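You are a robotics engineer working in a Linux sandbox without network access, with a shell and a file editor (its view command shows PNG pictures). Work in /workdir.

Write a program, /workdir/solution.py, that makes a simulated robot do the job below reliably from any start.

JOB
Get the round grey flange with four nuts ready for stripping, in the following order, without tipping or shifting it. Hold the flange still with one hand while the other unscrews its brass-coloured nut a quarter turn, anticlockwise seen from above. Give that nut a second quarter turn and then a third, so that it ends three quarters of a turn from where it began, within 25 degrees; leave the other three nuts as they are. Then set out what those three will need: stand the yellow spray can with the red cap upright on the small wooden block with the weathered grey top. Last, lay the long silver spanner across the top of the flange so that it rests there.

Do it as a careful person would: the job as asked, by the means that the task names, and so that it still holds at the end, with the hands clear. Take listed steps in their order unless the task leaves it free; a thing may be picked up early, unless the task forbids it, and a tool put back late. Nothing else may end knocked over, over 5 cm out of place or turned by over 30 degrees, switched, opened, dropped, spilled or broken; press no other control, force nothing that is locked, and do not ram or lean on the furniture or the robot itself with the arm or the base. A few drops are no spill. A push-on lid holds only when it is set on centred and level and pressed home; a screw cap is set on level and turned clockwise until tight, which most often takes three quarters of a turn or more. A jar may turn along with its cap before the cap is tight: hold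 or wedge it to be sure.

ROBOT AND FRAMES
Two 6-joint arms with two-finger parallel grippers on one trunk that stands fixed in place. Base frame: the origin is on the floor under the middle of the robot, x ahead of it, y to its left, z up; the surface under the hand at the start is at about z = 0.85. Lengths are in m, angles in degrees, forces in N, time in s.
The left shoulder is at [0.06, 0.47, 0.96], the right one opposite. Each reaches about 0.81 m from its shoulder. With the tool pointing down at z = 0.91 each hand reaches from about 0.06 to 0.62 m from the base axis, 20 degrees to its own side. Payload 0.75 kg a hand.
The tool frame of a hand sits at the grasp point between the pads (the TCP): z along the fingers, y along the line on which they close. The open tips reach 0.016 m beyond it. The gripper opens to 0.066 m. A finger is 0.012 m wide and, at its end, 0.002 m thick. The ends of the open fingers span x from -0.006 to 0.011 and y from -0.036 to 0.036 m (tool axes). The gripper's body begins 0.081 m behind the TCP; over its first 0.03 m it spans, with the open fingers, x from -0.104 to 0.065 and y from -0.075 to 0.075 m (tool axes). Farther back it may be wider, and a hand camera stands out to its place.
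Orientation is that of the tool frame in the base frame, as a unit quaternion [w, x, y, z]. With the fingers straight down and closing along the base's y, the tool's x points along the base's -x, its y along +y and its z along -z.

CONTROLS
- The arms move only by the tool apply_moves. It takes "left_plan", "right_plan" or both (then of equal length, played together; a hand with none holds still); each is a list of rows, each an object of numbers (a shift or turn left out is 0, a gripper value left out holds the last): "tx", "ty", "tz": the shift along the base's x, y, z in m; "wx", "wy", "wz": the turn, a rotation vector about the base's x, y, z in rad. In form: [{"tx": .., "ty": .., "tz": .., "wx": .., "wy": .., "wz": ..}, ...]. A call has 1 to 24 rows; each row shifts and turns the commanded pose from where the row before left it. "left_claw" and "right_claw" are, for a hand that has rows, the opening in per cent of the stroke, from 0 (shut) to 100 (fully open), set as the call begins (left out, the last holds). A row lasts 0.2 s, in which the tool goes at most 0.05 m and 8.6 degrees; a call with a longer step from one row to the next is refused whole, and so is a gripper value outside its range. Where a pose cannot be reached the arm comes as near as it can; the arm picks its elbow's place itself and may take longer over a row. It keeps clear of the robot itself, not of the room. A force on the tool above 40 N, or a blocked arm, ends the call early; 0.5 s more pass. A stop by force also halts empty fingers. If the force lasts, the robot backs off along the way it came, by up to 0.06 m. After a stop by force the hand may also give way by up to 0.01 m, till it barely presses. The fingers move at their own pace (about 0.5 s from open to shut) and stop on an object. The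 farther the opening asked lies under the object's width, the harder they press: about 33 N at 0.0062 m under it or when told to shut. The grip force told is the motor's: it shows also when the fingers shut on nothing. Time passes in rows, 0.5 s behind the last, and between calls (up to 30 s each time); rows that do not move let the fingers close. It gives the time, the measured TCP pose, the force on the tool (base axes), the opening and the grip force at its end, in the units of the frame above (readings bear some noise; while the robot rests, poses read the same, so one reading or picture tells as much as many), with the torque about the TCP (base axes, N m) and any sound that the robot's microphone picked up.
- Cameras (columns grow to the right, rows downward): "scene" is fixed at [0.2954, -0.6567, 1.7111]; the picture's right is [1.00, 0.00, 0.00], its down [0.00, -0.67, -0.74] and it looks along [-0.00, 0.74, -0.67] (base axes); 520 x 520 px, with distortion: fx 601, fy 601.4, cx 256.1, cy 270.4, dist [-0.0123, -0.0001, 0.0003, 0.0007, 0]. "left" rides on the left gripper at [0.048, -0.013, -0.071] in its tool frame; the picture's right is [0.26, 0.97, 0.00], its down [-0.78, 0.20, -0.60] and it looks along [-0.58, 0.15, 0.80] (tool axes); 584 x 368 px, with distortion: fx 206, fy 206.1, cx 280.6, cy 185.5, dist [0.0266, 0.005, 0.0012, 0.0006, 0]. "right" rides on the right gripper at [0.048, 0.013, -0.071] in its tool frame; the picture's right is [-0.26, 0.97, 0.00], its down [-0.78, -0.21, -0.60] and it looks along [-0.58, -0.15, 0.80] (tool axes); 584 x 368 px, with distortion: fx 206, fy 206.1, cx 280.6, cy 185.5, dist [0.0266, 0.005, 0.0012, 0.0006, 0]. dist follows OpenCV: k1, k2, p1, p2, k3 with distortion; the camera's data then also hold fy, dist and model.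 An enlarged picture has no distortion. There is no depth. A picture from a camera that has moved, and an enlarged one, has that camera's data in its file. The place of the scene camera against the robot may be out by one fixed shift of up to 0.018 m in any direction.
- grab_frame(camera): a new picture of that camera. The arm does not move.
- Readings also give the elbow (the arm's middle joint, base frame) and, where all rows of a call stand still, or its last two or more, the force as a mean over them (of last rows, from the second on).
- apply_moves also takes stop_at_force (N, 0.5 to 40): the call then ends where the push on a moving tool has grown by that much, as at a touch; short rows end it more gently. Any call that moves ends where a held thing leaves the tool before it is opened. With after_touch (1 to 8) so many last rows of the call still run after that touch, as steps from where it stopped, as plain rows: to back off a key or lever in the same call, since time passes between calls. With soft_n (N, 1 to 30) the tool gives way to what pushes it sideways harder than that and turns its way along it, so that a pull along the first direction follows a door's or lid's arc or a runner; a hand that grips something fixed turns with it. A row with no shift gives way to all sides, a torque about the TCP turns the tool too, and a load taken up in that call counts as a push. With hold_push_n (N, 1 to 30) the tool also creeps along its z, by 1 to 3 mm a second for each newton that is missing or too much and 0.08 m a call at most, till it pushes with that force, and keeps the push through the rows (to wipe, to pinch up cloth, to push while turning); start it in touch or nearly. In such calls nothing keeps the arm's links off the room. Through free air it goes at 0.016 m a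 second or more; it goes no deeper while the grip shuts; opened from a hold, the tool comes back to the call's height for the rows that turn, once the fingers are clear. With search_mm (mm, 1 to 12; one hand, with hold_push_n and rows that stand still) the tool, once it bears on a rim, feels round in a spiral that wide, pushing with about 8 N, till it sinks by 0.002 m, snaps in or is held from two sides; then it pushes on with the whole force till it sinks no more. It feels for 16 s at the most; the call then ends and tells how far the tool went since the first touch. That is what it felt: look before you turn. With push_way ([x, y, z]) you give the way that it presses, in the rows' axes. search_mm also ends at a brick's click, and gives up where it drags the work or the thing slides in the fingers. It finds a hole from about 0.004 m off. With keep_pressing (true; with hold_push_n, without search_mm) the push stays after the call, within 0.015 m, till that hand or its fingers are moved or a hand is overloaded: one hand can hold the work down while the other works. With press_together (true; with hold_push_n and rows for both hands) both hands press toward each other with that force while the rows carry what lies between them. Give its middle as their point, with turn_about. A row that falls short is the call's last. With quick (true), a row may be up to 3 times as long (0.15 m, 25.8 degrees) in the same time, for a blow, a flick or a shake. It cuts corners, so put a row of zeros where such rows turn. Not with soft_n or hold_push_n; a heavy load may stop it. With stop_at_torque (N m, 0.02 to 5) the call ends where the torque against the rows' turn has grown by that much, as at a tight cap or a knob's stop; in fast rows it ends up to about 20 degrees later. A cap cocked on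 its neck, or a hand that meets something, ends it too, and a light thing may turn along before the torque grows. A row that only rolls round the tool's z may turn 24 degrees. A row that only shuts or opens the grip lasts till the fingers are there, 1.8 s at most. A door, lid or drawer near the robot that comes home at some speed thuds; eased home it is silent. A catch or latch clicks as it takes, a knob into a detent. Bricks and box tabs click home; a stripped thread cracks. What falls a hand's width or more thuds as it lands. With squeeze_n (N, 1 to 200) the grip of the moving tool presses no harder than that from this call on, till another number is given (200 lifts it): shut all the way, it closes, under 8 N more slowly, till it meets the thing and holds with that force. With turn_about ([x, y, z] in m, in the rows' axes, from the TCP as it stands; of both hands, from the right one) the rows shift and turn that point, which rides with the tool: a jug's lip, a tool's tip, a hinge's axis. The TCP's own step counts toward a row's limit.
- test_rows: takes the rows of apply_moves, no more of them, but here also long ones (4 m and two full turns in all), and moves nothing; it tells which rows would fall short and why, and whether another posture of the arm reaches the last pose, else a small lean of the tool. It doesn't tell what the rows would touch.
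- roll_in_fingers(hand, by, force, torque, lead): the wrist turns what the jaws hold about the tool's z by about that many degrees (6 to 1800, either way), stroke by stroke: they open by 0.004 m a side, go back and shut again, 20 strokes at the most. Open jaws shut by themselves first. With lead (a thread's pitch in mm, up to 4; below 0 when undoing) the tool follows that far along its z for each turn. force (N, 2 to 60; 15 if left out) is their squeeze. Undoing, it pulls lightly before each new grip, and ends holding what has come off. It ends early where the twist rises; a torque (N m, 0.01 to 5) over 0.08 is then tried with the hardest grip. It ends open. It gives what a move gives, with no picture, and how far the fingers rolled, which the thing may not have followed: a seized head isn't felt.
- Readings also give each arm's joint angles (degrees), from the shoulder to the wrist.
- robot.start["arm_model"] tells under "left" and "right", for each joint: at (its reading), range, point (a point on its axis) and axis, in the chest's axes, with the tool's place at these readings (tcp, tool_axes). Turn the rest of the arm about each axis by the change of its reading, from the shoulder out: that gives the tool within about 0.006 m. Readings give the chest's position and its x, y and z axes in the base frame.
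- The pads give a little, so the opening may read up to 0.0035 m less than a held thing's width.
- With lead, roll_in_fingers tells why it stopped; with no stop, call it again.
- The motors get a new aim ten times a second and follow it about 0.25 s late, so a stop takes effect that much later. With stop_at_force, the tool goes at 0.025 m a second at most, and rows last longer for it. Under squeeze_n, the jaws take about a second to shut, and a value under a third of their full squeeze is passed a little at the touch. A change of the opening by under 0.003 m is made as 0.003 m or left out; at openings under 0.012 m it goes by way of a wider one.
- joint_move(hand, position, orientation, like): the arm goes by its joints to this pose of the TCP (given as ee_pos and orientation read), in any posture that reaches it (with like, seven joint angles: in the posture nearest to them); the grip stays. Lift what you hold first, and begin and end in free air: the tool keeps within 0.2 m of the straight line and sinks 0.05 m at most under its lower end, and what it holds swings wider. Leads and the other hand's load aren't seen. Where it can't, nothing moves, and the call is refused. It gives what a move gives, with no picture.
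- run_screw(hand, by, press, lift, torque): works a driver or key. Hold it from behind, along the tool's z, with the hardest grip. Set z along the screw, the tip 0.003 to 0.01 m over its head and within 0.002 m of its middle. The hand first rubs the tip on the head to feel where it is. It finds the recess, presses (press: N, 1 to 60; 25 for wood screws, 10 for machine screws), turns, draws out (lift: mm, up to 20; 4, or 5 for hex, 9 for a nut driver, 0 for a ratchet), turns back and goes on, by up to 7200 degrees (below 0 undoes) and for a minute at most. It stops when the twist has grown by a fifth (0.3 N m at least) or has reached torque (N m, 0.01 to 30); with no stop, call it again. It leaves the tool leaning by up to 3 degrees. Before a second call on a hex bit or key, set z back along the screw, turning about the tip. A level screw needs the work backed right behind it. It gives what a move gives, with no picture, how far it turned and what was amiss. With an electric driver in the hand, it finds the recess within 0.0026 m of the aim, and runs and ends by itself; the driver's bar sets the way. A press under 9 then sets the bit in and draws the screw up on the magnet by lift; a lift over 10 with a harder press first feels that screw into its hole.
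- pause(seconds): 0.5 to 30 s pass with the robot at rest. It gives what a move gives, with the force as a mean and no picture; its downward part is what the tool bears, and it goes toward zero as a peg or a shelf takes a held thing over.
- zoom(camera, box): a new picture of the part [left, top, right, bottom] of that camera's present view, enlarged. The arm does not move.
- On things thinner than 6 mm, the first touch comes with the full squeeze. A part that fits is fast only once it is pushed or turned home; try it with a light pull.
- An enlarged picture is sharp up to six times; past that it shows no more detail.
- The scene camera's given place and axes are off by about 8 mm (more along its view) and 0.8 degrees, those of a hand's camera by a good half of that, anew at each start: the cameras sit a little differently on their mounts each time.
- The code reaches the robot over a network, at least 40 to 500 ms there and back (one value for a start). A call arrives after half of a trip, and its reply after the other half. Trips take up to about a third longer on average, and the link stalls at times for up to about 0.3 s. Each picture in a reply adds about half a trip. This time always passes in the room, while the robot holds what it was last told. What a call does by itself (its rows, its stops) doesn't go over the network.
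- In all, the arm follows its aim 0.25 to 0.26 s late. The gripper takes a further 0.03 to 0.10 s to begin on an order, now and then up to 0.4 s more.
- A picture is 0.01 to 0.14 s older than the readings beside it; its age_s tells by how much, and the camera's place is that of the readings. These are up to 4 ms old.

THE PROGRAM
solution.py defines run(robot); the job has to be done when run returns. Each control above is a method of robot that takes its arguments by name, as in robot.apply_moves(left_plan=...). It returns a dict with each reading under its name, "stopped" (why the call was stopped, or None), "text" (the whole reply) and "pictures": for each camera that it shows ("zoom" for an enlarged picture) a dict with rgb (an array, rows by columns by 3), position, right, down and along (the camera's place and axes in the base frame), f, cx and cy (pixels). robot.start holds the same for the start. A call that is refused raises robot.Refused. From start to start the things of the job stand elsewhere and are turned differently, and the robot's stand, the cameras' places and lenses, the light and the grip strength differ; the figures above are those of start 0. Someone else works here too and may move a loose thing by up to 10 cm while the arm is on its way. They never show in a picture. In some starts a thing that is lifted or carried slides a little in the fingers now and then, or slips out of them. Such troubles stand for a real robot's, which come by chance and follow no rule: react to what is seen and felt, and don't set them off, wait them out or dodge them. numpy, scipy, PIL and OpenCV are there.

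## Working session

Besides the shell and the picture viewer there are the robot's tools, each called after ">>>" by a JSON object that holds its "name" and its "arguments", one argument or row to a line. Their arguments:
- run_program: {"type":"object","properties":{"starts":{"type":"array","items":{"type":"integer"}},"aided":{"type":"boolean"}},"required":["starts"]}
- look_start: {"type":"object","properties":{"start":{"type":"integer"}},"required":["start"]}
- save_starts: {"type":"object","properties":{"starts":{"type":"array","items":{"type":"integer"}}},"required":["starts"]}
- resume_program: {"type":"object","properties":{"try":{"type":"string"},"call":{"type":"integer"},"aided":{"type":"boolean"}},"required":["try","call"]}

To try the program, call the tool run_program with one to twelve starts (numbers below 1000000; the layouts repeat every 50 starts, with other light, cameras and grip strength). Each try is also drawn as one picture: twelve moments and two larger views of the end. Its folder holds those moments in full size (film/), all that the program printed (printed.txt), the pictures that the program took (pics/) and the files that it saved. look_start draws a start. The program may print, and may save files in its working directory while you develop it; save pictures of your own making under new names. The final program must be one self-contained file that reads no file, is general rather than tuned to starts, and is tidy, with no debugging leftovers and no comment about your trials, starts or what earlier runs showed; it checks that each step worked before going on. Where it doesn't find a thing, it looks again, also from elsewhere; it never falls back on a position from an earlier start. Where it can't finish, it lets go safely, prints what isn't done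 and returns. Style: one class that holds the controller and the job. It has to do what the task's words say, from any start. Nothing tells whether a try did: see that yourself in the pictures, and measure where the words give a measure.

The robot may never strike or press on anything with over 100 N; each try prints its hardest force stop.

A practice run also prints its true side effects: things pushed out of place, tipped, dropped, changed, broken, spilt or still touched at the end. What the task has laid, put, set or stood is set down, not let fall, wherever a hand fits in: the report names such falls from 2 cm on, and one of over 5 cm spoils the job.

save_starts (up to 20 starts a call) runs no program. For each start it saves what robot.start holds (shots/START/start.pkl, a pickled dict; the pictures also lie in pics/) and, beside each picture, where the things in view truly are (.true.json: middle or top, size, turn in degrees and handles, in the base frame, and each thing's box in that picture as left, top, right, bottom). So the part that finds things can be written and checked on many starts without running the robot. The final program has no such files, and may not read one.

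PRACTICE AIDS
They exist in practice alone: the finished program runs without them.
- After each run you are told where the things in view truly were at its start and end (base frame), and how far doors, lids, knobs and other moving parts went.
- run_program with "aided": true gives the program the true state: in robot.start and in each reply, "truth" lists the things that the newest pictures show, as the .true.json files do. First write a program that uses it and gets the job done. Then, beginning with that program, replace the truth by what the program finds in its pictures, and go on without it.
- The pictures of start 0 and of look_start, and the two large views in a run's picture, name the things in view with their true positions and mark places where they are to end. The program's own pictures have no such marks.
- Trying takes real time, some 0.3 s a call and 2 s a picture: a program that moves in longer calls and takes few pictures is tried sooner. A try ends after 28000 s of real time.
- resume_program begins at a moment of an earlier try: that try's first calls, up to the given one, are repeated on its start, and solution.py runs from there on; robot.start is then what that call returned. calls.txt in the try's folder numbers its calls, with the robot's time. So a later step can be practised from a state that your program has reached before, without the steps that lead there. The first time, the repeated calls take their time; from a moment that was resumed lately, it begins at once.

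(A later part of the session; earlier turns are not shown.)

>>> {"name": "run_program", "arguments": {
  "starts": [9,12,13,15,18,19,20,22],
  "aided": true
}}

```text
start 9: the program ran to its end; ended at 342 s after 201 calls; force stops 1, the hardest at 48 N; side effects: none; picture: runs/019_start9/film.png
truly, at the start (base frame, m): bolted pipe flange middle [0.386, 0.037, 0.867], turned 9.0 degrees; brass flange nut middle [0.342, 0.069, 0.896], turned to 1080.0 degrees (shut 0.0, open 1440.0); rust remover middle [0.34, -0.248, 0.967], turned -140.0 degrees; weathered block middle [0.338, -0.121, 0.87], turned 167.0 degrees; bench spanner middle [0.355, 0.275, 0.853], turned 139.0 degrees; nut collar middle [0.342, 0.069, 0.89], slid to 0.0053 (shut -0.001, open 0.009); zinc flange nut middle [0.354, -0.007, 0.891], turned to -0.0 degrees (shut 0.0, open 1440.0); nut collar middle [0.354, -0.007, 0.885], slid to -0.0 (shut -0.001, open 0.009); rusty flange nut middle [0.418, 0.081, 0.891], turned to -0.0 degrees (shut 0.0, open 1440.0); nut collar middle [0.418, 0.081, 0.885], slid to -0.0 (shut -0.001, open 0.009); black flange nut middle [0.43, 0.005, 0.891], turned to -0.0 degrees (shut 0.0, open 1440.0); nut collar middle [0.43, 0.005, 0.885], slid to -0.0 (shut -0.001, open 0.009); inner nail middle [0.54, -0.1, 0.93], slid to 0.0 (shut 0.0, open 0.03); outer nail middle [0.54, -0.03, 0.93], slid to 0.0 (shut 0.0, open 0.03); pine trial beam middle [0.54, -0.19, 0.885], turned 90.0 degrees; second brass screw middle [0.54, -0.27, 0.931], slid to 0.0 (shut 0.0, open 0.029)
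truly, at the end (base frame, m): bolted pipe flange middle [0.385, 0.038, 0.867], turned 9.0 degrees; brass flange nut middle [0.342, 0.07, 0.898], turned to 1349.1 degrees (shut 0.0, open 1440.0); rust remover middle [0.338, -0.122, 1.008], turned -128.0 degrees; weathered block middle [0.338, -0.121, 0.87], turned 167.0 degrees; bench spanner middle [0.392, 0.04, 0.887], turned -166.0 degrees; impact wrench socket middle [0.568, -0.622, 1.087], turned to 0.0 degrees (shut 0.0, open 360.0); impact driver chuck middle [0.606, -0.732, 1.087], turned to 0.0 degrees (shut 0.0, open 360.0); trigger middle [0.641, -0.516, 1.029], slid to -0.0 (shut 0.0, open 0.008); trigger middle [0.641, -0.624, 1.029], slid to -0.0 (shut 0.0, open 0.008); bracket with rivet middle [0.53, 0.39, 0.885], turned 90.0 degrees; impact wrench middle [0.666, -0.625, 1.019], turned 178.0 degrees; cordless drill chuck middle [0.586, -0.838, 1.087], turned to 0.0 degrees (shut 0.0, open 360.0); first brass screw middle [0.54, -0.35, 0.931], slid to 0.0 (shut 0.0, open 0.029); trigger middle [0.641, -0.734, 1.029], slid to -0.0 (shut 0.0, open 0.008); cordless riveter middle [0.65, -0.515, 1.012], turned -179.0 degrees; direction switch middle [0.662, -0.741, 1.051], slid to 0.006 (shut -0.006, open 0.006)
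truly, parts that move: brass flange nut turns from 0 (shut) to 1440 (open) degrees: 1080 at the start, 1080 to 1349.1 on the way, 1349.1 at the end; nut collar slides from -1 (shut) to 9 (open) mm: 5.3 at the start, -0 to 6.6 on the way, 6.6 at the end; zinc flange nut turns from 0 (shut) to 1440 (open) degrees: -0 at the start, -0 to -0 on the way, -0 at the end; rusty flange nut turns from 0 (shut) to 1440 (open) degrees: -0 at the start, -0 to -0 on the way, -0 at the end; black flange nut turns from 0 (shut) to 1440 (open) degrees: -0 at the start, -0 to -0 on the way, -0 at the end; inner nail slides from 0 (shut) to 30 (open) mm: 0 at the start, 0 to 0 on the way, 0 at the end; outer nail slides from 0 (shut) to 30 (open) mm: 0 at the start, 0 to 0 on the way, 0 at the end; second brass screw slides from 0 (shut) to 29 (open) mm: 0 at the start, 0 to 0 on the way, 0 at the end
Done: the nut is turned by 270 degrees, the can and the spanner are set out.

start 12: the program ran to its end; ended at 356 s after 217 calls; force stops 0; side effects: none; picture: runs/019_start12/film.png
truly, at the start (base frame, m): bolted pipe flange middle [0.472, 0.181, 0.867], turned -72.0 degrees; brass flange nut middle [0.497, 0.229, 0.896], turned to 1080.0 degrees (shut 0.0, open 1440.0); rust remover middle [0.311, -0.179, 0.967], turned -63.0 degrees; weathered block middle [0.306, 0.041, 0.87], turned -108.0 degrees; bench spanner middle [0.348, 0.423, 0.853], turned -37.0 degrees; zinc flange nut middle [0.424, 0.206, 0.891], turned to -0.0 degrees (shut 0.0, open 1440.0); nut collar middle [0.424, 0.206, 0.885], slid to -0.0 (shut -0.001, open 0.009); nut collar middle [0.497, 0.229, 0.89], slid to 0.0053 (shut -0.001, open 0.009); black flange nut middle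 [0.447, 0.133, 0.891], turned to -0.0 degrees (shut 0.0, open 1440.0); impact wrench socket middle [0.568, -0.572, 1.087], turned to 0.0 degrees (shut 0.0, open 360.0); rusty flange nut middle [0.52, 0.156, 0.891], turned to -0.0 degrees (shut 0.0, open 1440.0); nut collar middle [0.52, 0.156, 0.885], slid to -0.0 (shut -0.001, open 0.009); trigger middle [0.641, -0.466, 1.029], slid to -0.0 (shut 0.0, open 0.008); first brass screw middle [0.54, -0.3, 0.931], slid to 0.0 (shut 0.0, open 0.029); bracket with rivet middle [0.53, 0.44, 0.885], turned 90.0 degrees; impact driver chuck middle [0.606, -0.682, 1.087], turned to 0.0 degrees (shut 0.0, open 360.0)
truly, at the end (base frame, m): bolted pipe flange middle [0.471, 0.182, 0.867], turned -71.0 degrees; brass flange nut middle [0.495, 0.23, 0.898], turned to 1349.3 degrees (shut 0.0, open 1440.0); rust remover middle [0.311, 0.043, 1.008], turned -48.0 degrees; weathered block middle [0.306, 0.041, 0.87], turned -108.0 degrees; bench spanner middle [0.482, 0.185, 0.887], turned 14.0 degrees; impact wrench socket middle [0.568, -0.572, 1.087], turned to 0.0 degrees (shut 0.0, open 360.0); impact driver chuck middle [0.606, -0.682, 1.087], turned to 0.0 degrees (shut 0.0, open 360.0); zinc flange nut middle [0.423, 0.206, 0.891], turned to -0.0 degrees (shut 0.0, open 1440.0); nut collar middle [0.423, 0.206, 0.885], slid to -0.0 (shut -0.001, open 0.009); trigger middle [0.641, -0.574, 1.029], slid to -0.0 (shut 0.0, open 0.008); cordless drill chuck middle [0.586, -0.788, 1.087], turned to 0.0 degrees (shut 0.0, open 360.0); nut collar middle [0.495, 0.23, 0.892], slid to 0.0066 (shut -0.001, open 0.009); trigger middle [0.641, -0.684, 1.029], slid to -0.0 (shut 0.0, open 0.008); bracket with rivet middle [0.53,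 0.44, 0.885], turned 90.0 degrees; impact wrench middle [0.666, -0.575, 1.019], turned 178.0 degrees; direction switch middle [0.662, -0.691, 1.051], slid to 0.006 (shut -0.006, open 0.006)
truly, parts that move: brass flange nut turns from 0 (shut) to 1440 (open) degrees: 1080 at the start, 1080 to 1349.3 on the way, 1349.3 at the end; zinc flange nut turns from 0 (shut) to 1440 (open) degrees: -0 at the start, -0 to -0 on the way, -0 at the end; nut collar slides from -1 (shut) to 9 (open) mm: -0 at the start, -0 to 6.6 on the way, 6.6 at the end; black flange nut turns from 0 (shut) to 1440 (open) degrees: -0 at the start, -0 to -0 on the way, -0 at the end; impact wrench socket turns from 0 (shut) to 360 (open) degrees: 0 at the start, 0 to 0 on the way, 0 at the end; rusty flange nut turns from 0 (shut) to 1440 (open) degrees: -0 at the start, -0 to -0 on the way, -0 at the end; trigger slides from 0 (shut) to 8 (open) mm: -0 at the start, -0 to -0 on the way, -0 at the end; first brass screw slides from 0 (shut) to 29 (open) mm: 0 at the start, 0 to 0 on the way, 0 at the end
Done: the nut is turned by 269 degrees, the can and the spanner are set out.

start 13: the program ran to its end; ended at 314 s after 190 calls; force stops 0; side effects: none; picture: runs/019_start13/film.png
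truly, at the start (base frame, m): bolted pipe flange middle [0.535, 0.148, 0.867], turned -34.0 degrees; brass flange nut middle [0.525, 0.201, 0.896], turned to 1080.0 degrees (shut 0.0, open 1440.0); rust remover middle [0.377, -0.356, 0.967], turned 19.0 degrees; weathered block middle [0.297, -0.027, 0.87], turned -46.0 degrees; bench spanner middle [0.256, 0.319, 0.853], turned 110.0 degrees; zinc flange nut middle [0.482, 0.138, 0.891], turned to -0.0 degrees (shut 0.0, open 1440.0); nut collar middle [0.482, 0.138, 0.885], slid to -0.0 (shut -0.001, open 0.009); impact wrench socket middle [0.568, -0.622, 1.087], turned to 0.0 degrees (shut 0.0, open 360.0); nut collar middle [0.525, 0.201, 0.89], slid to 0.0053 (shut -0.001, open 0.009); first brass screw middle [0.54, -0.35, 0.931], slid to 0.0 (shut 0.0, open 0.029); black flange nut middle [0.545, 0.095, 0.891], turned to -0.0 degrees (shut 0.0, open 1440.0); trigger middle [0.641, -0.516, 1.029], slid to -0.0 (shut 0.0, open 0.008); rusty flange nut middle [0.588, 0.158, 0.891], turned to -0.0 degrees (shut 0.0, open 1440.0); outer nail middle [0.54, -0.03, 0.93], slid to 0.0 (shut 0.0, open 0.03); second brass screw middle [0.54, -0.27, 0.931], slid to 0.0 (shut 0.0, open 0.029); trigger middle [0.641, -0.624, 1.029], slid to -0.0 (shut 0.0, open 0.008)
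truly, at the end (base frame, m): bolted pipe flange middle [0.535, 0.148, 0.867], turned -34.0 degrees; brass flange nut middle [0.525, 0.201, 0.898], turned to 1353.8 degrees (shut 0.0, open 1440.0); rust remover middle [0.309, -0.032, 1.008], turned 59.0 degrees; weathered block middle [0.297, -0.027, 0.87], turned -46.0 degrees; bench spanner middle [0.543, 0.142, 0.887], turned 147.0 degrees; impact wrench socket middle [0.568, -0.622, 1.087], turned to 0.0 degrees (shut 0.0, open 360.0); impact driver chuck middle [0.606, -0.732, 1.087], turned to 0.0 degrees (shut 0.0, open 360.0); trigger middle [0.641, -0.624, 1.029], slid to -0.0 (shut 0.0, open 0.008); bracket with rivet middle [0.53, 0.39, 0.885], turned 90.0 degrees; impact wrench middle [0.666, -0.625, 1.019], turned 178.0 degrees; first brass screw middle [0.54, -0.35, 0.931], slid to 0.0 (shut 0.0, open 0.029); nut collar middle [0.525, 0.201, 0.892], slid to 0.0066 (shut -0.001, open 0.009); cordless riveter middle [0.65, -0.515, 1.012], turned -179.0 degrees; cordless drill chuck middle [0.586, -0.838, 1.087], turned to 0.0 degrees (shut 0.0, open 360.0); trigger middle [0.641, -0.734, 1.029], slid to -0.0 (shut 0.0, open 0.008); zinc flange nut middle [0.482, 0.138, 0.891], turned to -0.0 degrees (shut 0.0, open 1440.0)
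truly, parts that move: brass flange nut turns from 0 (shut) to 1440 (open) degrees: 1080 at the start, 1079.9 to 1353.8 on the way, 1353.8 at the end; zinc flange nut turns from 0 (shut) to 1440 (open) degrees: -0 at the start, -0 to -0 on the way, -0 at the end; nut collar slides from -1 (shut) to 9 (open) mm: -0 at the start, -0 to 6.6 on the way, 6.6 at the end; impact wrench socket turns from 0 (shut) to 360 (open) degrees: 0 at the start, 0 to 0 on the way, 0 at the end; first brass screw slides from 0 (shut) to 29 (open) mm: 0 at the start, 0 to 0 on the way, 0 at the end; black flange nut turns from 0 (shut) to 1440 (open) degrees: -0 at the start, -0 to -0 on the way, -0 at the end; trigger slides from 0 (shut) to 8 (open) mm: -0 at the start, -0 to -0 on the way, -0 at the end; rusty flange nut turns from 0 (shut) to 1440 (open) degrees: -0 at the start, -0 to -0 on the way, -0 at the end
Trouble: the spanner is not under the fingers.
Done: the nut is turned by 275 degrees, the can and the spanner are set out.

start 15: the program ran to its end; ended at 511 s after 280 calls; force stops 0; side effects: none; picture: runs/019_start15/film.png
truly, at the start (base frame, m): bolted pipe flange middle [0.578, 0.026, 0.867], turned 22.0 degrees; brass flange nut middle [0.528, 0.047, 0.896], turned to 1080.0 degrees (shut 0.0, open 1440.0); rust remover middle [0.391, -0.366, 0.967], turned -8.0 degrees; weathered block middle [0.324, -0.126, 0.87], turned 67.0 degrees; bench spanner middle [0.392, 0.238, 0.853], turned 99.0 degrees; nut collar middle [0.528, 0.047, 0.89], slid to 0.0053 (shut -0.001, open 0.009); outer nail middle [0.59, -0.18, 0.93], slid to 0.0 (shut 0.0, open 0.03); inner nail middle [0.59, -0.25, 0.93], slid to 0.0 (shut 0.0, open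 0.03); zinc flange nut middle [0.557, -0.024, 0.891], turned to -0.0 degrees (shut 0.0, open 1440.0); nut collar middle [0.557, -0.024, 0.885], slid to -0.0 (shut -0.001, open 0.009); rusty flange nut middle [0.599, 0.076, 0.891], turned to -0.0 degrees (shut 0.0, open 1440.0); nut collar middle [0.599, 0.076, 0.885], slid to -0.0 (shut -0.001, open 0.009); black screw middle [0.59, -0.34, 0.902], slid to 0.029 (shut 0.0, open 0.029); pine trial beam middle [0.59, -0.34, 0.885], turned 90.0 degrees; black flange nut middle [0.628, 0.005, 0.891], turned to -0.0 degrees (shut 0.0, open 1440.0); second brass screw middle [0.59, -0.42, 0.931], slid to 0.0 (shut 0.0, open 0.029)
truly, at the end (base frame, m): bolted pipe flange middle [0.578, 0.026, 0.867], turned 22.0 degrees; brass flange nut middle [0.528, 0.047, 0.898], turned to 1349.2 degrees (shut 0.0, open 1440.0); rust remover middle [0.341, -0.119, 1.008], turned 147.0 degrees; weathered block middle [0.324, -0.126, 0.87], turned 67.0 degrees; bench spanner middle [0.392, 0.238, 0.853], turned 99.0 degrees; impact wrench socket middle [0.618, -0.772, 1.087], turned to 0.0 degrees (shut 0.0, open 360.0); cable splice middle [0.56, 0.42, 0.857], turned 90.0 degrees; second brass screw middle [0.59, -0.42, 0.931], slid to 0.0 (shut 0.0, open 0.029); bracket with rivet middle [0.58, 0.24, 0.885], turned 90.0 degrees; trigger middle [0.691, -0.666, 1.029], slid to -0.0 (shut 0.0, open 0.008)
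truly, parts that move: brass flange nut turns from 0 (shut) to 1440 (open) degrees: 1080 at the start, 1079.3 to 1349.2 on the way, 1349.2 at the end; nut collar slides from -1 (shut) to 9 (open) mm: 5.3 at the start, -0 to 6.6 on the way, -0 at the end; outer nail slides from 0 (shut) to 30 (open) mm: 0 at the start, 0 to 0 on the way, 0 at the end; inner nail slides from 0 (shut) to 30 (open) mm: 0 at the start, 0 to 0 on the way, 0 at the end; zinc flange nut turns from 0 (shut) to 1440 (open) degrees: -0 at the start, -0 to -0 on the way, -0 at the end; rusty flange nut turns from 0 (shut) to 1440 (open) degrees: -0 at the start, -0 to -0 on the way, -0 at the end; black screw slides from 0 (shut) to 29 (open) mm: 29 at the start, 29 to 29 on the way, 29 at the end; black flange nut turns from 0 (shut) to 1440 (open) degrees: -0 at the start, -0 to -0 on the way, -0 at the end
Trouble: the can is not between the fingers.
Trouble: the spanner is not under the fingers.
Trouble: the spanner is not under the fingers.
Trouble: the spanner is not under the fingers.
Trouble: the spanner is not under the fingers.
Trouble: the spanner is not under the fingers.
Trouble: the spanner is not under the fingers.
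Trouble: the spanner is not under the fingers.
Trouble: the spanner is not under the fingers.
Not done: laying the spanner across the flange.

start 18: the program ran to its end; ended at 331 s after 205 calls; force stops 0; side effects: none; picture: runs/019_start18/film.png
truly, at the start (base frame, m): bolted pipe flange middle [0.356, 0.203, 0.867], turned 45.0 degrees; brass flange nut middle [0.302, 0.203, 0.896], turned to 1080.0 degrees (shut 0.0, open 1440.0); rust remover middle [0.371, -0.238, 0.967], turned 26.0 degrees; weathered block middle [0.383, 0.004, 0.87], turned -51.0 degrees; bench spanner middle [0.355, 0.493, 0.853], turned 99.0 degrees; rusty flange nut middle [0.356, 0.257, 0.891], turned to -0.0 degrees (shut 0.0, open 1440.0); nut collar middle [0.302, 0.203, 0.89], slid to 0.0053 (shut -0.001, open 0.009); nut collar middle [0.356, 0.257, 0.885], slid to -0.0 (shut -0.001, open 0.009); black flange nut middle [0.41, 0.203, 0.891], turned to -0.0 degrees (shut 0.0, open 1440.0); zinc flange nut middle [0.356, 0.149, 0.891], turned to -0.0 degrees (shut 0.0, open 1440.0); nut collar middle [0.41, 0.203, 0.885], slid to -0.0 (shut -0.001, open 0.009); nut collar middle [0.356, 0.149, 0.885], slid to -0.0 (shut -0.001, open 0.009); impact wrench socket middle [0.618, -0.572, 1.087], turned to 0.0 degrees (shut 0.0, open 360.0); trigger middle [0.691, -0.466, 1.029], slid to -0.0 (shut 0.0, open 0.008); impact driver chuck middle [0.656, -0.682, 1.087], turned to 0.0 degrees (shut 0.0, open 360.0); trigger middle [0.691, -0.574, 1.029], slid to -0.0 (shut 0.0, open 0.008)
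truly, at the end (base frame, m): bolted pipe flange middle [0.356, 0.203, 0.867], turned 45.0 degrees; brass flange nut middle [0.302, 0.203, 0.898], turned to 1349.0 degrees (shut 0.0, open 1440.0); rust remover middle [0.381, 0.009, 1.008], turned 44.0 degrees; weathered block middle [0.383, 0.004, 0.87], turned -51.0 degrees; bench spanner middle [0.349, 0.197, 0.887], turned 56.0 degrees; rusty flange nut middle [0.356, 0.257, 0.891], turned to -0.0 degrees (shut 0.0, open 1440.0); nut collar middle [0.356, 0.257, 0.885], slid to -0.0 (shut -0.001, open 0.009); nut collar middle [0.302, 0.203, 0.892], slid to 0.0066 (shut -0.001, open 0.009); impact wrench socket middle [0.618, -0.572, 1.087], turned to 0.0 degrees (shut 0.0, open 360.0); black flange nut middle [0.41, 0.203, 0.891], turned to -0.0 degrees (shut 0.0, open 1440.0); nut collar middle [0.41, 0.203, 0.885], slid to -0.0 (shut -0.001, open 0.009); zinc flange nut middle [0.356, 0.149, 0.891], turned to -0.0 degrees (shut 0.0, open 1440.0); nut collar middle [0.356, 0.149, 0.885], slid to -0.0 (shut -0.001, open 0.009); impact driver chuck middle [0.656, -0.682, 1.087], turned to 0.0 degrees (shut 0.0, open 360.0); bracket with rivet middle [0.58, 0.44, 0.885], turned 90.0 degrees; cordless drill chuck middle [0.636, -0.788, 1.087], turned to 0.0 degrees (shut 0.0, open 360.0)
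truly, parts that move: brass flange nut turns from 0 (shut) to 1440 (open) degrees: 1080 at the start, 1080 to 1349 on the way, 1349 at the end; rusty flange nut turns from 0 (shut) to 1440 (open) degrees: -0 at the start, -0 to -0 on the way, -0 at the end; nut collar slides from -1 (shut) to 9 (open) mm: 5.3 at the start, -0 to 6.6 on the way, -0 at the end; black flange nut turns from 0 (shut) to 1440 (open) degrees: -0 at the start, -0 to -0 on the way, -0 at the end; zinc flange nut turns from 0 (shut) to 1440 (open) degrees: -0 at the start, -0 to -0 on the way, -0 at the end; impact wrench socket turns from 0 (shut) to 360 (open) degrees: 0 at the start, 0 to 0 on the way, 0 at the end; trigger slides from 0 (shut) to 8 (open) mm: -0 at the start, -0 to -0 on the way, -0 at the end; impact driver chuck turns from 0 (shut) to 360 (open) degrees: 0 at the start, 0 to 0 on the way, 0 at the end
Done: the nut is turned by 268 degrees, the can and the spanner are set out.

start 19: the program ran to its end; ended at 751 s after 339 calls; force stops 30, the hardest at 40 N; side effects: none; picture: runs/019_start19/film.png
truly, at the start (base frame, m): bolted pipe flange middle [0.513, 0.204, 0.867], turned -86.0 degrees; brass flange nut middle [0.548, 0.245, 0.896], turned to 1080.0 degrees (shut 0.0, open 1440.0); rust remover middle [0.442, -0.244, 0.967], turned 17.0 degrees; weathered block middle [0.304, -0.18, 0.87], turned -136.0 degrees; bench spanner middle [0.315, 0.252, 0.853], turned -79.0 degrees; black flange nut middle [0.477, 0.164, 0.891], turned to -0.0 degrees (shut 0.0, open 1440.0); nut collar middle [0.477, 0.164, 0.885], slid to -0.0 (shut -0.001, open 0.009); zinc flange nut middle [0.472, 0.24, 0.891], turned to -0.0 degrees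 (shut 0.0, open 1440.0); nut collar middle [0.472, 0.24, 0.885], slid to -0.0 (shut -0.001, open 0.009); outer nail middle [0.54, -0.03, 0.93], slid to 0.0 (shut 0.0, open 0.03); inner nail middle [0.54, -0.1, 0.93], slid to 0.0 (shut 0.0, open 0.03); rusty flange nut middle [0.554, 0.169, 0.891], turned to -0.0 degrees (shut 0.0, open 1440.0); nut collar middle [0.554, 0.169, 0.885], slid to -0.0 (shut -0.001, open 0.009); pine trial beam middle [0.54, -0.19, 0.885], turned 90.0 degrees; second brass screw middle [0.54, -0.27, 0.931], slid to 0.0 (shut 0.0, open 0.029); bracket with rivet middle [0.53, 0.39, 0.885], turned 90.0 degrees
truly, at the end (base frame, m): bolted pipe flange middle [0.513, 0.204, 0.867], turned -86.0 degrees; brass flange nut middle [0.549, 0.245, 0.898], turned to 1347.6 degrees (shut 0.0, open 1440.0); rust remover middle [0.442, -0.244, 0.967], turned 17.0 degrees; weathered block middle [0.304, -0.18, 0.87], turned -136.0 degrees; bench spanner middle [0.315, 0.252, 0.853], turned -79.0 degrees; impact wrench socket middle [0.569, -0.622, 1.087], turned to 0.0 degrees (shut 0.0, open 360.0); zinc flange nut middle [0.473, 0.24, 0.891], turned to -0.0 degrees (shut 0.0, open 1440.0); nut collar middle [0.473, 0.24, 0.885], slid to -0.0 (shut -0.001, open 0.009); impact driver chuck middle [0.606, -0.731, 1.087], turned to 0.0 degrees (shut 0.0, open 360.0); bracket with rivet middle [0.53, 0.39, 0.885], turned 90.0 degrees; trigger middle [0.642, -0.515, 1.029], slid to -0.0 (shut 0.0, open 0.008); trigger middle [0.642, -0.624, 1.029], slid to -0.0 (shut 0.0, open 0.008); black flange nut middle [0.478, 0.164, 0.891], turned to -0.0 degrees (shut 0.0, open 1440.0); nut collar middle [0.549, 0.245, 0.892], slid to 0.0066 (shut -0.001,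 open 0.009); nut collar middle [0.478, 0.164, 0.885], slid to -0.0 (shut -0.001, open 0.009); impact wrench middle [0.666, -0.625, 1.019], turned 178.0 degrees
truly, parts that move: brass flange nut turns from 0 (shut) to 1440 (open) degrees: 1080 at the start, 1080 to 1347.6 on the way, 1347.6 at the end; black flange nut turns from 0 (shut) to 1440 (open) degrees: -0 at the start, -0 to -0 on the way, -0 at the end; nut collar slides from -1 (shut) to 9 (open) mm: -0 at the start, -0 to 6.6 on the way, -0 at the end; zinc flange nut turns from 0 (shut) to 1440 (open) degrees: -0 at the start, -0 to -0 on the way, -0 at the end; outer nail slides from 0 (shut) to 30 (open) mm: 0 at the start, 0 to 0 on the way, 0 at the end; inner nail slides from 0 (shut) to 30 (open) mm: 0 at the start, 0 to 0 on the way, 0 at the end; rusty flange nut turns from 0 (shut) to 1440 (open) degrees: -0 at the start, -0 to -0 on the way, -0 at the end; second brass screw slides from 0 (shut) to 29 (open) mm: 0 at the start, 0 to 0 on the way, 0 at the end
Trouble: the right arm was stopped on its way.
Trouble: the right arm was stopped on its way.
Trouble: the right arm was stopped on its way.
Trouble: the right arm was stopped on its way.
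Trouble: the right arm was stopped on its way.
Trouble: the right arm was stopped on its way.
Trouble: the right arm was stopped on its way.
Trouble: the right arm was stopped on its way.
Trouble: the right arm was stopped on its way.
Not done: turning the brass nut, standing the can on the block, laying the spanner across the flange.

start 20: the program ran to its end; ended at 362 s after 220 calls; force stops 0; side effects: none; picture: runs/019_start20/film.png
truly, at the start (base frame, m): bolted pipe flange middle [0.501, 0.177, 0.867], turned -179.0 degrees; brass flange nut middle [0.54, 0.14, 0.896], turned to 1080.0 degrees (shut 0.0, open 1440.0); rust remover middle [0.392, -0.266, 0.967], turned 147.0 degrees; weathered block middle [0.418, -0.066, 0.87], turned 13.0 degrees; bench spanner middle [0.384, 0.341, 0.853], turned 90.0 degrees; black flange nut middle [0.462, 0.214, 0.891], turned to -0.0 degrees (shut 0.0, open 1440.0); rusty flange nut middle [0.464, 0.138, 0.891], turned to -0.0 degrees (shut 0.0, open 1440.0); nut collar middle [0.462, 0.214, 0.885], slid to -0.0 (shut -0.001, open 0.009); nut collar middle [0.464, 0.138, 0.885], slid to -0.0 (shut -0.001, open 0.009); zinc flange nut middle [0.538, 0.216, 0.891], turned to -0.0 degrees (shut 0.0, open 1440.0); nut collar middle [0.54, 0.14, 0.89], slid to 0.0053 (shut -0.001, open 0.009); nut collar middle [0.538, 0.216, 0.885], slid to -0.0 (shut -0.001, open 0.009); outer nail middle [0.59, -0.08, 0.93], slid to 0.0 (shut 0.0, open 0.03); inner nail middle [0.59, -0.15, 0.93], slid to 0.0 (shut 0.0, open 0.03); bracket with rivet middle [0.58, 0.34, 0.885], turned 90.0 degrees; black screw middle [0.59, -0.24, 0.902], slid to 0.029 (shut 0.0, open 0.029)
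truly, at the end (base frame, m): bolted pipe flange middle [0.501, 0.177, 0.867], turned -179.0 degrees; brass flange nut middle [0.54, 0.14, 0.898], turned to 1348.7 degrees (shut 0.0, open 1440.0); rust remover middle [0.417, -0.073, 1.008], turned 164.0 degrees; weathered block middle [0.418, -0.066, 0.87], turned 13.0 degrees; bench spanner middle [0.51, 0.177, 0.887], turned -177.0 degrees; impact wrench socket middle [0.618, -0.672, 1.087], turned to 0.0 degrees (shut 0.0, open 360.0); black flange nut middle [0.462, 0.215, 0.891], turned to -0.0 degrees (shut 0.0, open 1440.0); nut collar middle [0.462, 0.215, 0.885], slid to -0.0 (shut -0.001, open 0.009); zinc flange nut middle [0.538, 0.217, 0.891], turned to -0.0 degrees (shut 0.0, open 1440.0); rusty flange nut middle [0.464, 0.138, 0.891], turned to -0.0 degrees (shut 0.0, open 1440.0); nut collar middle [0.538, 0.217, 0.885], slid to -0.0 (shut -0.001, open 0.009); nut collar middle [0.464, 0.138, 0.885], slid to -0.0 (shut -0.001, open 0.009); bracket with rivet middle [0.58, 0.34, 0.885], turned 90.0 degrees; trigger middle [0.691, -0.566, 1.029], slid to -0.0 (shut 0.0, open 0.008); impact driver chuck middle [0.656, -0.782, 1.087], turned to 0.0 degrees (shut 0.0, open 360.0); cable splice middle [0.56, 0.52, 0.857], turned 90.0 degrees
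truly, parts that move: brass flange nut turns from 0 (shut) to 1440 (open) degrees: 1080 at the start, 1079.6 to 1348.7 on the way, 1348.7 at the end; black flange nut turns from 0 (shut) to 1440 (open) degrees: -0 at the start, -0 to -0 on the way, -0 at the end; rusty flange nut turns from 0 (shut) to 1440 (open) degrees: -0 at the start, -0 to -0 on the way, -0 at the end; nut collar slides from -1 (shut) to 9 (open) mm: -0 at the start, -0 to 6.6 on the way, -0 at the end; zinc flange nut turns from 0 (shut) to 1440 (open) degrees: -0 at the start, -0 to -0 on the way, -0 at the end; outer nail slides from 0 (shut) to 30 (open) mm: 0 at the start, 0 to 0 on the way, 0 at the end; inner nail slides from 0 (shut) to 30 (open) mm: 0 at the start, 0 to 0 on the way, 0 at the end; black screw slides from 0 (shut) to 29 (open) mm: 29 at the start, 29 to 29 on the way, 29 at the end
Trouble: the spanner is not under the fingers.
Done: the nut is turned by 270 degrees, the can and the spanner are set out.

start 22: the program ran to its end; ended at 356 s after 205 calls; force stops 0; side effects: none; picture: runs/019_start22/film.png
truly, at the start (base frame, m): bolted pipe flange middle [0.465, 0.145, 0.867], turned 88.0 degrees; brass flange nut middle [0.426, 0.108, 0.896], turned to 1080.0 degrees (shut 0.0, open 1440.0); rust remover middle [0.298, -0.23, 0.967], turned -2.0 degrees; weathered block middle [0.403, -0.153, 0.87], turned 69.0 degrees; bench spanner middle [0.258, 0.245, 0.853], turned -98.0 degrees; nut collar middle [0.426, 0.108, 0.89], slid to 0.0053 (shut -0.001, open 0.009); rusty flange nut middle [0.428, 0.184, 0.891], turned to -0.0 degrees (shut 0.0, open 1440.0); nut collar middle [0.428, 0.184, 0.885], slid to -0.0 (shut -0.001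, open 0.009); outer nail middle [0.54, -0.03, 0.93], slid to 0.0 (shut 0.0, open 0.03); inner nail middle [0.54, -0.1, 0.93], slid to 0.0 (shut 0.0, open 0.03); zinc flange nut middle [0.502, 0.106, 0.891], turned to -0.0 degrees (shut 0.0, open 1440.0); nut collar middle [0.502, 0.106, 0.885], slid to -0.0 (shut -0.001, open 0.009); black flange nut middle [0.504, 0.182, 0.891], turned to -0.0 degrees (shut 0.0, open 1440.0); nut collar middle [0.504, 0.182, 0.885], slid to -0.0 (shut -0.001, open 0.009); black screw middle [0.54, -0.19, 0.902], slid to 0.029 (shut 0.0, open 0.029); pine trial beam middle [0.54, -0.19, 0.885], turned 90.0 degrees
truly, at the end (base frame, m): bolted pipe flange middle [0.465, 0.145, 0.867], turned 88.0 degrees; brass flange nut middle [0.426, 0.108, 0.898], turned to 1346.6 degrees (shut 0.0, open 1440.0); rust remover middle [0.41, -0.15, 1.008], turned -4.0 degrees; weathered block middle [0.403, -0.153, 0.87], turned 69.0 degrees; bench spanner middle [0.475, 0.145, 0.887], turned -2.0 degrees; impact wrench socket middle [0.568, -0.622, 1.087], turned to 0.0 degrees (shut 0.0, open 360.0); impact driver chuck middle [0.606, -0.732, 1.087], turned to 0.0 degrees (shut 0.0, open 360.0); rusty flange nut middle [0.428, 0.184, 0.891], turned to -0.0 degrees (shut 0.0, open 1440.0); nut collar middle [0.428, 0.184, 0.885], slid to -0.0 (shut -0.001, open 0.009); trigger middle [0.641, -0.516, 1.029], slid to -0.0 (shut 0.0, open 0.008); trigger middle [0.641, -0.624, 1.029], slid to -0.0 (shut 0.0, open 0.008); bracket with rivet middle [0.53, 0.39, 0.885], turned 90.0 degrees; impact wrench middle [0.666, -0.625, 1.019], turned 178.0 degrees; black flange nut middle [0.504, 0.182, 0.891], turned to -0.0 degrees (shut 0.0, open 1440.0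); nut collar middle [0.504, 0.182, 0.885], slid to -0.0 (shut -0.001, open 0.009); first brass screw middle [0.54, -0.35, 0.931], slid to 0.0 (shut 0.0, open 0.029)
truly, parts that move: brass flange nut turns from 0 (shut) to 1440 (open) degrees: 1080 at the start, 1080 to 1346.6 on the way, 1346.6 at the end; nut collar slides from -1 (shut) to 9 (open) mm: 5.3 at the start, -0 to 6.5 on the way, -0 at the end; rusty flange nut turns from 0 (shut) to 1440 (open) degrees: -0 at the start, -0 to -0 on the way, -0 at the end; outer nail slides from 0 (shut) to 30 (open) mm: 0 at the start, 0 to 0 on the way, 0 at the end; inner nail slides from 0 (shut) to 30 (open) mm: 0 at the start, 0 to 0 on the way, 0 at the end; zinc flange nut turns from 0 (shut) to 1440 (open) degrees: -0 at the start, -0 to -0 on the way, -0 at the end; black flange nut turns from 0 (shut) to 1440 (open) degrees: -0 at the start, -0 to -0 on the way, -0 at the end; black screw slides from 0 (shut) to 29 (open) mm: 29 at the start, 29 to 29 on the way, 29 at the end
Trouble: the spanner is not under the fingers.
Done: the nut is turned by 270 degrees, the can and the spanner are set out.
```

```bash
cd /workdir; ls; ls dev; wc -l src/*.py; ls runs 2>/dev/null | tail -5; ls -d */ 
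```

```text
dev
pics
runs
shots
solution.py
src
start0
around.sh
base.py
calib.py
cols.py
e1.py
e2.py
e3.py
e4.py
e5.py
e6.py
e7.py
e8.py
e9.py
ed.py
full.py
grid.py
hooks.py
joints.py
lay.pkl
layouts.py
lib.py
m.png
m2.png
mk.py
mont.py
rect.py
scenes_0.png
scenes_12.png
scenes_18.png
scenes_6.png
sec.sh
show.py
src_012
src_013
src_014
sum.py
t_23.py
t_can.py
t_can2.py
t_can3.py
t_cb.py
t_cv.py
t_dims.py
t_dims2.py
t_hold.py
t_inrun.py
t_nut.py
t_plan.py
t_plan2.py
t_plan3.py
t_scene.py
t_scene2.py
t_seek.py
t_skew.py
t_sp.py
t_spl.py
t_tips.py
t_tmp.py
t_truth.py
t_wrist.py
topview.py
   40 src/a_head.py
   97 src/b_geom.py
  430 src/c_vision.py
  171 src/d_body.py
  149 src/e_plan.py
  671 src/f_job.py
 1558 total
019_start18
019_start19
019_start20
019_start22
019_start9
dev/
pics/
runs/
shots/
src/
start0/
```

```bash
cd /workdir; cat src/a_head.py src/b_geom.py src/d_body.py
```

```text
"""Ready a bolted flange for stripping.

The right hand holds the flange down while the left turns the brass nut by three
quarter turns. Then the spray can is stood on the block and the spanner is laid
across the flange.

The scene camera gives the layout. The arms' readings are off by millimetres and
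degrees, so each hand looks at a thing with its own camera before it touches it
and aims at the thing as it appears in that arm's own readings.

A pose is a pair (position, rotation matrix) in the base frame. A thing's pose has
its origin on the bench under its middle. Angles are in degrees.
"""
from collections import namedtuple
from itertools import product

import cv2
import numpy as np
from scipy.ndimage import gaussian_filter1d
from scipy.optimize import differential_evolution
from scipy.spatial.transform import Rotation

UP = np.array([0.0, 0.0, 1.0])
BENCH_Z = 0.85

# The things of the job (m). The flange's x axis points at the brass nut.
FLANGE_R, BORE_R, FLANGE_H, BOLT_R = 0.075, 0.030, 0.034, 0.054
NUT_FLATS, BRASS_TOP, STUD_R, STUD_TOP = 0.019, 0.0513, 0.0053, 0.056
CAN_R, CAN_H, CAP_R = 0.0312, 0.235, 0.0278
BLOCK = (0.150, 0.070, 0.040)
BEAM, NAIL_TOP = (0.420, 0.090, 0.070), 0.102
SPANNER_L, SPANNER_W, SPANNER_H = 0.268, 0.0147, 0.0065
TOP = dict(flange=FLANGE_H, block=BLOCK[2], beam=BEAM[2], spanner=SPANNER_H, can=CAN_H)

# The robot (m).
HANDS = ("left", "right")
SHOULDER = dict(left=np.array([0.06, 0.47, 0.96]), right=np.array([0.06, -0.47, 0.96]))
UPPER_ARM, FOREARM, WRIST_TO_TCP = 0.3059, 0.300, 0.1997
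MAX_DROOP, MAX_WRIST_BEND, MAX_WRIST_ROLL = np.radians(81.3), 118.0, 175.0
FULL_GAP, TIP_Z = 0.066, 0.0156


# ------------------------------------------------------------------ geometry

def turn(axis, degrees):
    """Rotation matrix of a turn about a unit axis."""
    return Rotation.from_rotvec(np.radians(degrees) * np.asarray(axis, float)).as_matrix()


def rotvec(matrix):
    return Rotation.from_matrix(matrix).as_rotvec()


def swing_between(a, b):
    """Rotation vector of the shortest turn from one unit vector to another."""
    axis = np.cross(a, b)
    sine = np.linalg.norm(axis)
    return axis * np.arctan2(sine, a @ b) / max(sine, 1e-12)


def heading(vector):
    return float(np.degrees(np.arctan2(vector[1], vector[0])))


def azimuth(hand, point):
    """The heading of a point from a hand's shoulder."""
    return heading(np.asarray(point)[:2] - SHOULDER[hand][:2])


def bearing(degrees):
    """Level unit vector with this heading."""
    return np.array([np.cos(np.radians(degrees)), np.sin(np.radians(degrees)), 0.0])


def wrap(degrees, period=360.0):
    return (degrees + period / 2) % period - period / 2


def level_distance(a, b):
    return float(np.hypot(a[0] - b[0], a[1] - b[1]))


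def tool_axes(yaw, pitch, roll=0.0):
    """Tool orientation; the fingers point level at pitch 0 and straight down at 90."""
    down = np.diag([-1.0, 1.0, -1.0])
    return turn(UP, yaw) @ turn([0, 1, 0], pitch - 90) @ down @ turn(UP, roll)


def on_bench(x, y, yaw=0.0):
    return np.array([x, y, BENCH_Z]), turn(UP, yaw)


def place(pose, points):
    """Points given in a pose's own frame, in the frame that the pose is given in."""
    return pose[0] + np.asarray(points, float) @ pose[1].T


def local(pose, points):
    return (np.asarray(points, float) - pose[0]) @ pose[1]


def yaw_of(pose):
    return heading(pose[1][:, 0])


def tilt_of(pose):
    return float(np.degrees(np.arccos(np.clip(pose[1][2, 2], -1, 1))))


def slope_of(pose):
    """How steeply a pose's x axis rises."""
    return float(np.degrees(np.arcsin(np.clip(pose[1][2, 0], -1, 1))))


def compose(outer, inner):
    return place(outer, inner[0]), outer[1] @ inner[1]


def relative(frame, pose):
    return local(frame, pose[0]), frame[1].T @ pose[1]


def inverse(pose):
    return relative(pose, (np.zeros(3), np.eye(3)))


def shifted(pose, by):
    return pose[0] + by, pose[1]


def backed(pose, by):
    """A hand's pose drawn back along its fingers."""
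    return shifted(pose, -by * pose[1][:, 2])


def without(layout, *names):
    return {name: pose for name, pose in layout.items() if name not in names}


# ------------------------------------------------- the robot's body in the room

def finger_corners(side, gap):
    """Corners of one finger's hull in the tool frame: four at the tip, the middle and the root."""
    y = gap / 2 + np.array([0, 0.003, 0.003, 0, 0.003, 0.022, 0.021, 0.003, 0.004, 0.022, 0.022, 0.004])
    x = [0.0085, 0.0085, -0.0015, -0.0015, 0.030, 0.030, -0.029, -0.029, 0.02, 0.02, -0.02, -0.02]
    z = [TIP_Z] * 4 + [-0.045, -0.045, -0.052, -0.052] + [-0.076] * 4
    return np.c_[x, side * y, z]


def finger_tips(gap):
    return np.vstack([finger_corners(side, gap)[:4] for side in (1, -1)])


def finger_points(gap):
    hulls = [finger_corners(side, gap) for side in (1, -1)]
    return np.vstack([c[:4] + t * (c[4:8] - c[:4]) for c in hulls for t in np.linspace(0, 1, 6)] + [c[8:] for c in hulls])


# Rail, wrist, hand camera and the two parts of the camera block: low and high corners in the tool frame.
BODY_BOXES = np.array([[(-0.020, -0.075, -0.098), (0.020, 0.075, -0.075)],
                       [(-0.031, -0.031, -0.230), (0.029, 0.031, -0.078)],
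                       [(0.020, -0.027, -0.097), (0.067, 0.027, -0.072)],
                       [(-0.090, -0.022, -0.142), (-0.030, 0.022, -0.107)],
                       [(-0.118, -0.022, -0.133), (-0.088, 0.022, -0.096)]])


def box_surface(low, high, spacing=0.02):
    axes = [np.linspace(a, b, int((b - a) / spacing) + 2) for a, b in zip(low, high)]
    grid = np.stack(np.meshgrid(*axes), -1).reshape(-1, 3)
    return grid[(np.isclose(grid, low) | np.isclose(grid, high)).any(axis=1)]


BODY_POINTS = np.vstack([box_surface(*box) for box in BODY_BOXES])


def box_distance(points, low, high):
    beyond = np.maximum(low - points, points - high)
    return np.linalg.norm(np.maximum(beyond, 0), axis=-1) + np.minimum(beyond.max(axis=-1), 0)


def post_distance(points, radius, height):
    radial, above = np.hypot(points[..., 0], points[..., 1]) - radius, points[..., 2] - height
    return np.hypot(np.maximum(radial, 0), np.maximum(above, 0)) + np.minimum(np.maximum(radial, above), 0)


def hand_distance(points, gap):
    """Distance to a hand from points given in its tool frame."""
    taper = ramp(points[:, 2:], TIP_Z, -0.045)
    high = [0.0085, gap / 2 + 0.003, TIP_Z] + taper * [0.022, 0.019, 0]
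    low = [-0.0015, -gap / 2 - 0.003, -0.076] - taper * [0.028, 0.019, 0]
    return np.min([0.92 * box_distance(points, low, high)] + [box_distance(points, *box) for box in BODY_BOXES], axis=0)


def thing_distance(name, pose, points):
    """Distance from points in the room to one thing, to the flange's nuts or to the other hand."""
    p = local(pose, points)
    if name == "hand":
        return hand_distance(p, FULL_GAP)
    if name == "nuts":
        return np.min([post_distance(p - BOLT_R * bearing(a), 0.012, STUD_TOP) for a in (0, 90, 180, 270)], axis=0)
    if name in ("flange", "can"):
        return post_distance(p, FLANGE_R if name == "flange" else CAN_R, TOP[name])
    sizes = dict(block=[BLOCK], beam=[BEAM, (BEAM[0] - 0.04, 0.015, NAIL_TOP)], spanner=[(SPANNER_L, 0.04, SPANNER_H)])
    return np.min([box_distance(p, (-x / 2, -y / 2, -1), (x / 2, y / 2, z)) for x, y, z in sizes[name]], axis=0)


def room_clearance(layout, points, but=()):
    """The least distance from points to the things of a layout."""
    return min([thing_distance(name, pose, points).min() for name, pose in layout.items() if name not in but] + [1.0])


def reach_slack(hand, pose):
    """How much farther out the wrist could go at this height."""
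    wrist = pose[0] - WRIST_TO_TCP * pose[1][:, 2] - SHOULDER[hand]
    lowest_elbow = UPPER_ARM * np.cos(MAX_DROOP)
    if wrist[2] > (UPPER_ARM + FOREARM) * np.cos(MAX_DROOP):
        farthest = np.sqrt(max((UPPER_ARM + FOREARM) ** 2 - wrist[2] ** 2, 0))
    else:
        farthest = UPPER_ARM * np.sin(MAX_DROOP) + np.sqrt(max(FOREARM ** 2 - (wrist[2] - lowest_elbow) ** 2, 0))
    return farthest - np.hypot(wrist[0], wrist[1])


def elbow_and_wrist(hand, pose):
    wrist = pose[0] - WRIST_TO_TCP * pose[1][:, 2] - SHOULDER[hand]
    span = np.linalg.norm(wrist)
    bend = np.arccos(np.clip((UPPER_ARM ** 2 + span ** 2 - FOREARM ** 2) / (2 * UPPER_ARM * span), -1, 1))
    droop = np.arccos(wrist[2] / span) - bend
    elbow = UPPER_ARM * (np.sin(droop) * bearing(heading(wrist)) + np.cos(droop) * UP)
    return SHOULDER[hand] + elbow, SHOULDER[hand] + wrist


def wrist_angles(hand, pose):
    """The wrist's bend, and the turn that is left to its roll joint beside the forearm's twist."""
    elbow, wrist = elbow_and_wrist(hand, pose)
    along, aside = (wrist - elbow) / np.linalg.norm(wrist - elbow), bearing(azimuth(hand, wrist) + 90)
    m = np.array([np.cross(aside, along), aside, along]) @ pose[1]
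    roll = heading([m[0, 0] + m[1, 1], m[1, 0] - m[0, 1]]) - heading(m[:, 2])
    return np.degrees(np.arccos(np.clip(m[2, 2], -1, 1))), roll


def within_reach(hand, pose, slack=0.02):
    """The pose, drawn toward the shoulder as far as the arm's length and the wrist's bend demand."""
    inward = -bearing(azimuth(hand, pose[0]))
    pose = shifted(pose, max(slack - reach_slack(hand, pose), 0) * inward)
    while level_distance(pose[0], SHOULDER[hand]) > 0.25 and wrist_angles(hand, pose)[0] > MAX_WRIST_BEND:
        pose = shifted(pose, 0.01 * inward)
    return pose


def arm_hulls(hand, pose, gap):
    """Corners of the convex parts of a hand and its forearm: the fingers first."""
    parts = [finger_corners(side, gap) for side in (1, -1)] + [list(product(*box.T)) for box in BODY_BOXES]
    cube = np.array(list(product((-0.03, 0.03), repeat=3)))
    return [place(pose, part) for part in parts] + [np.vstack([joint + cube for joint in elbow_and_wrist(hand, pose)])]


def arm_coordinates(hand, pose):
    """A pose as heading, distance and height from the shoulder, swing from upright, and roll."""
    toward = azimuth(hand, pose[0])
    axes = turn(UP, -toward) @ pose[1]
    swing = swing_between(-UP, axes[:, 2])
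    roll = heading(-Rotation.from_rotvec(-swing).apply(axes[:, 0]))
    return np.array([toward, level_distance(pose[0], SHOULDER[hand]), pose[0][2], swing[0], swing[1], roll])


def arm_pose(hand, coordinates):
    toward, distance, height, *swing, roll = coordinates
    position = SHOULDER[hand] * [1, 1, 0] + distance * bearing(toward) + height * UP
    return position, turn(UP, toward) @ Rotation.from_rotvec([*swing, 0]).as_matrix() @ tool_axes(roll, 90)


def arm_clearance(layout, hand, pose, but=()):
    """The least distance from the forearm and elbow to the things of a layout."""
    elbow, wrist = elbow_and_wrist(hand, pose)
    forearm = np.linspace(elbow, wrist, 12)
    return min(room_clearance(layout, forearm, but) - 0.035, room_clearance(layout, elbow[None], but) - 0.055)


def hand_clearance(layout, hand, pose, gap, but=()):
    """The least distance from a hand and its arm to the things of a layout."""
    points = place(pose, np.vstack([finger_points(gap), BODY_POINTS]))
    return min(room_clearance(layout, points, but), arm_clearance(layout, hand, pose, but))


def lack(clearance, wanted):
    """A cost that is 0 from the wanted clearance on and 1 where none is left."""
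    return np.maximum(1 - np.asarray(clearance) / wanted, 0) ** 2


def route(layout, hand, start, goal, gap, load=None, lowest=0.0):
    """Poses from start to goal: up, round the shoulder and down, as low as the things allow.

    load holds points of what the hand carries, in its tool frame.
    """
    def clearance(pose):
        carried = 1.0 if load is None else room_clearance(layout, place(pose, load))
        return min(hand_clearance(layout, hand, pose, gap), carried)

    a, b = arm_coordinates(hand, start), arm_coordinates(hand, goal)
    wanted = min(0.035, clearance(start) - 0.002, clearance(goal) - 0.002)
    choices = []
    for cruise in np.arange(max(min(a[2], b[2], 1.2), lowest), 1.29, 0.03):
        over = [np.r_[end[:2], max(end[2], cruise), end[3:]] for end in (a, b)]
        across = [within_reach(hand, arm_pose(hand, c)) for c in np.linspace(*over, 11)]
        choices.append((min(map(clearance, across)), across))
        if choices[-1][0] >= wanted:
            break
    return max(choices, key=lambda choice: choice[0])[1] + [goal]
```

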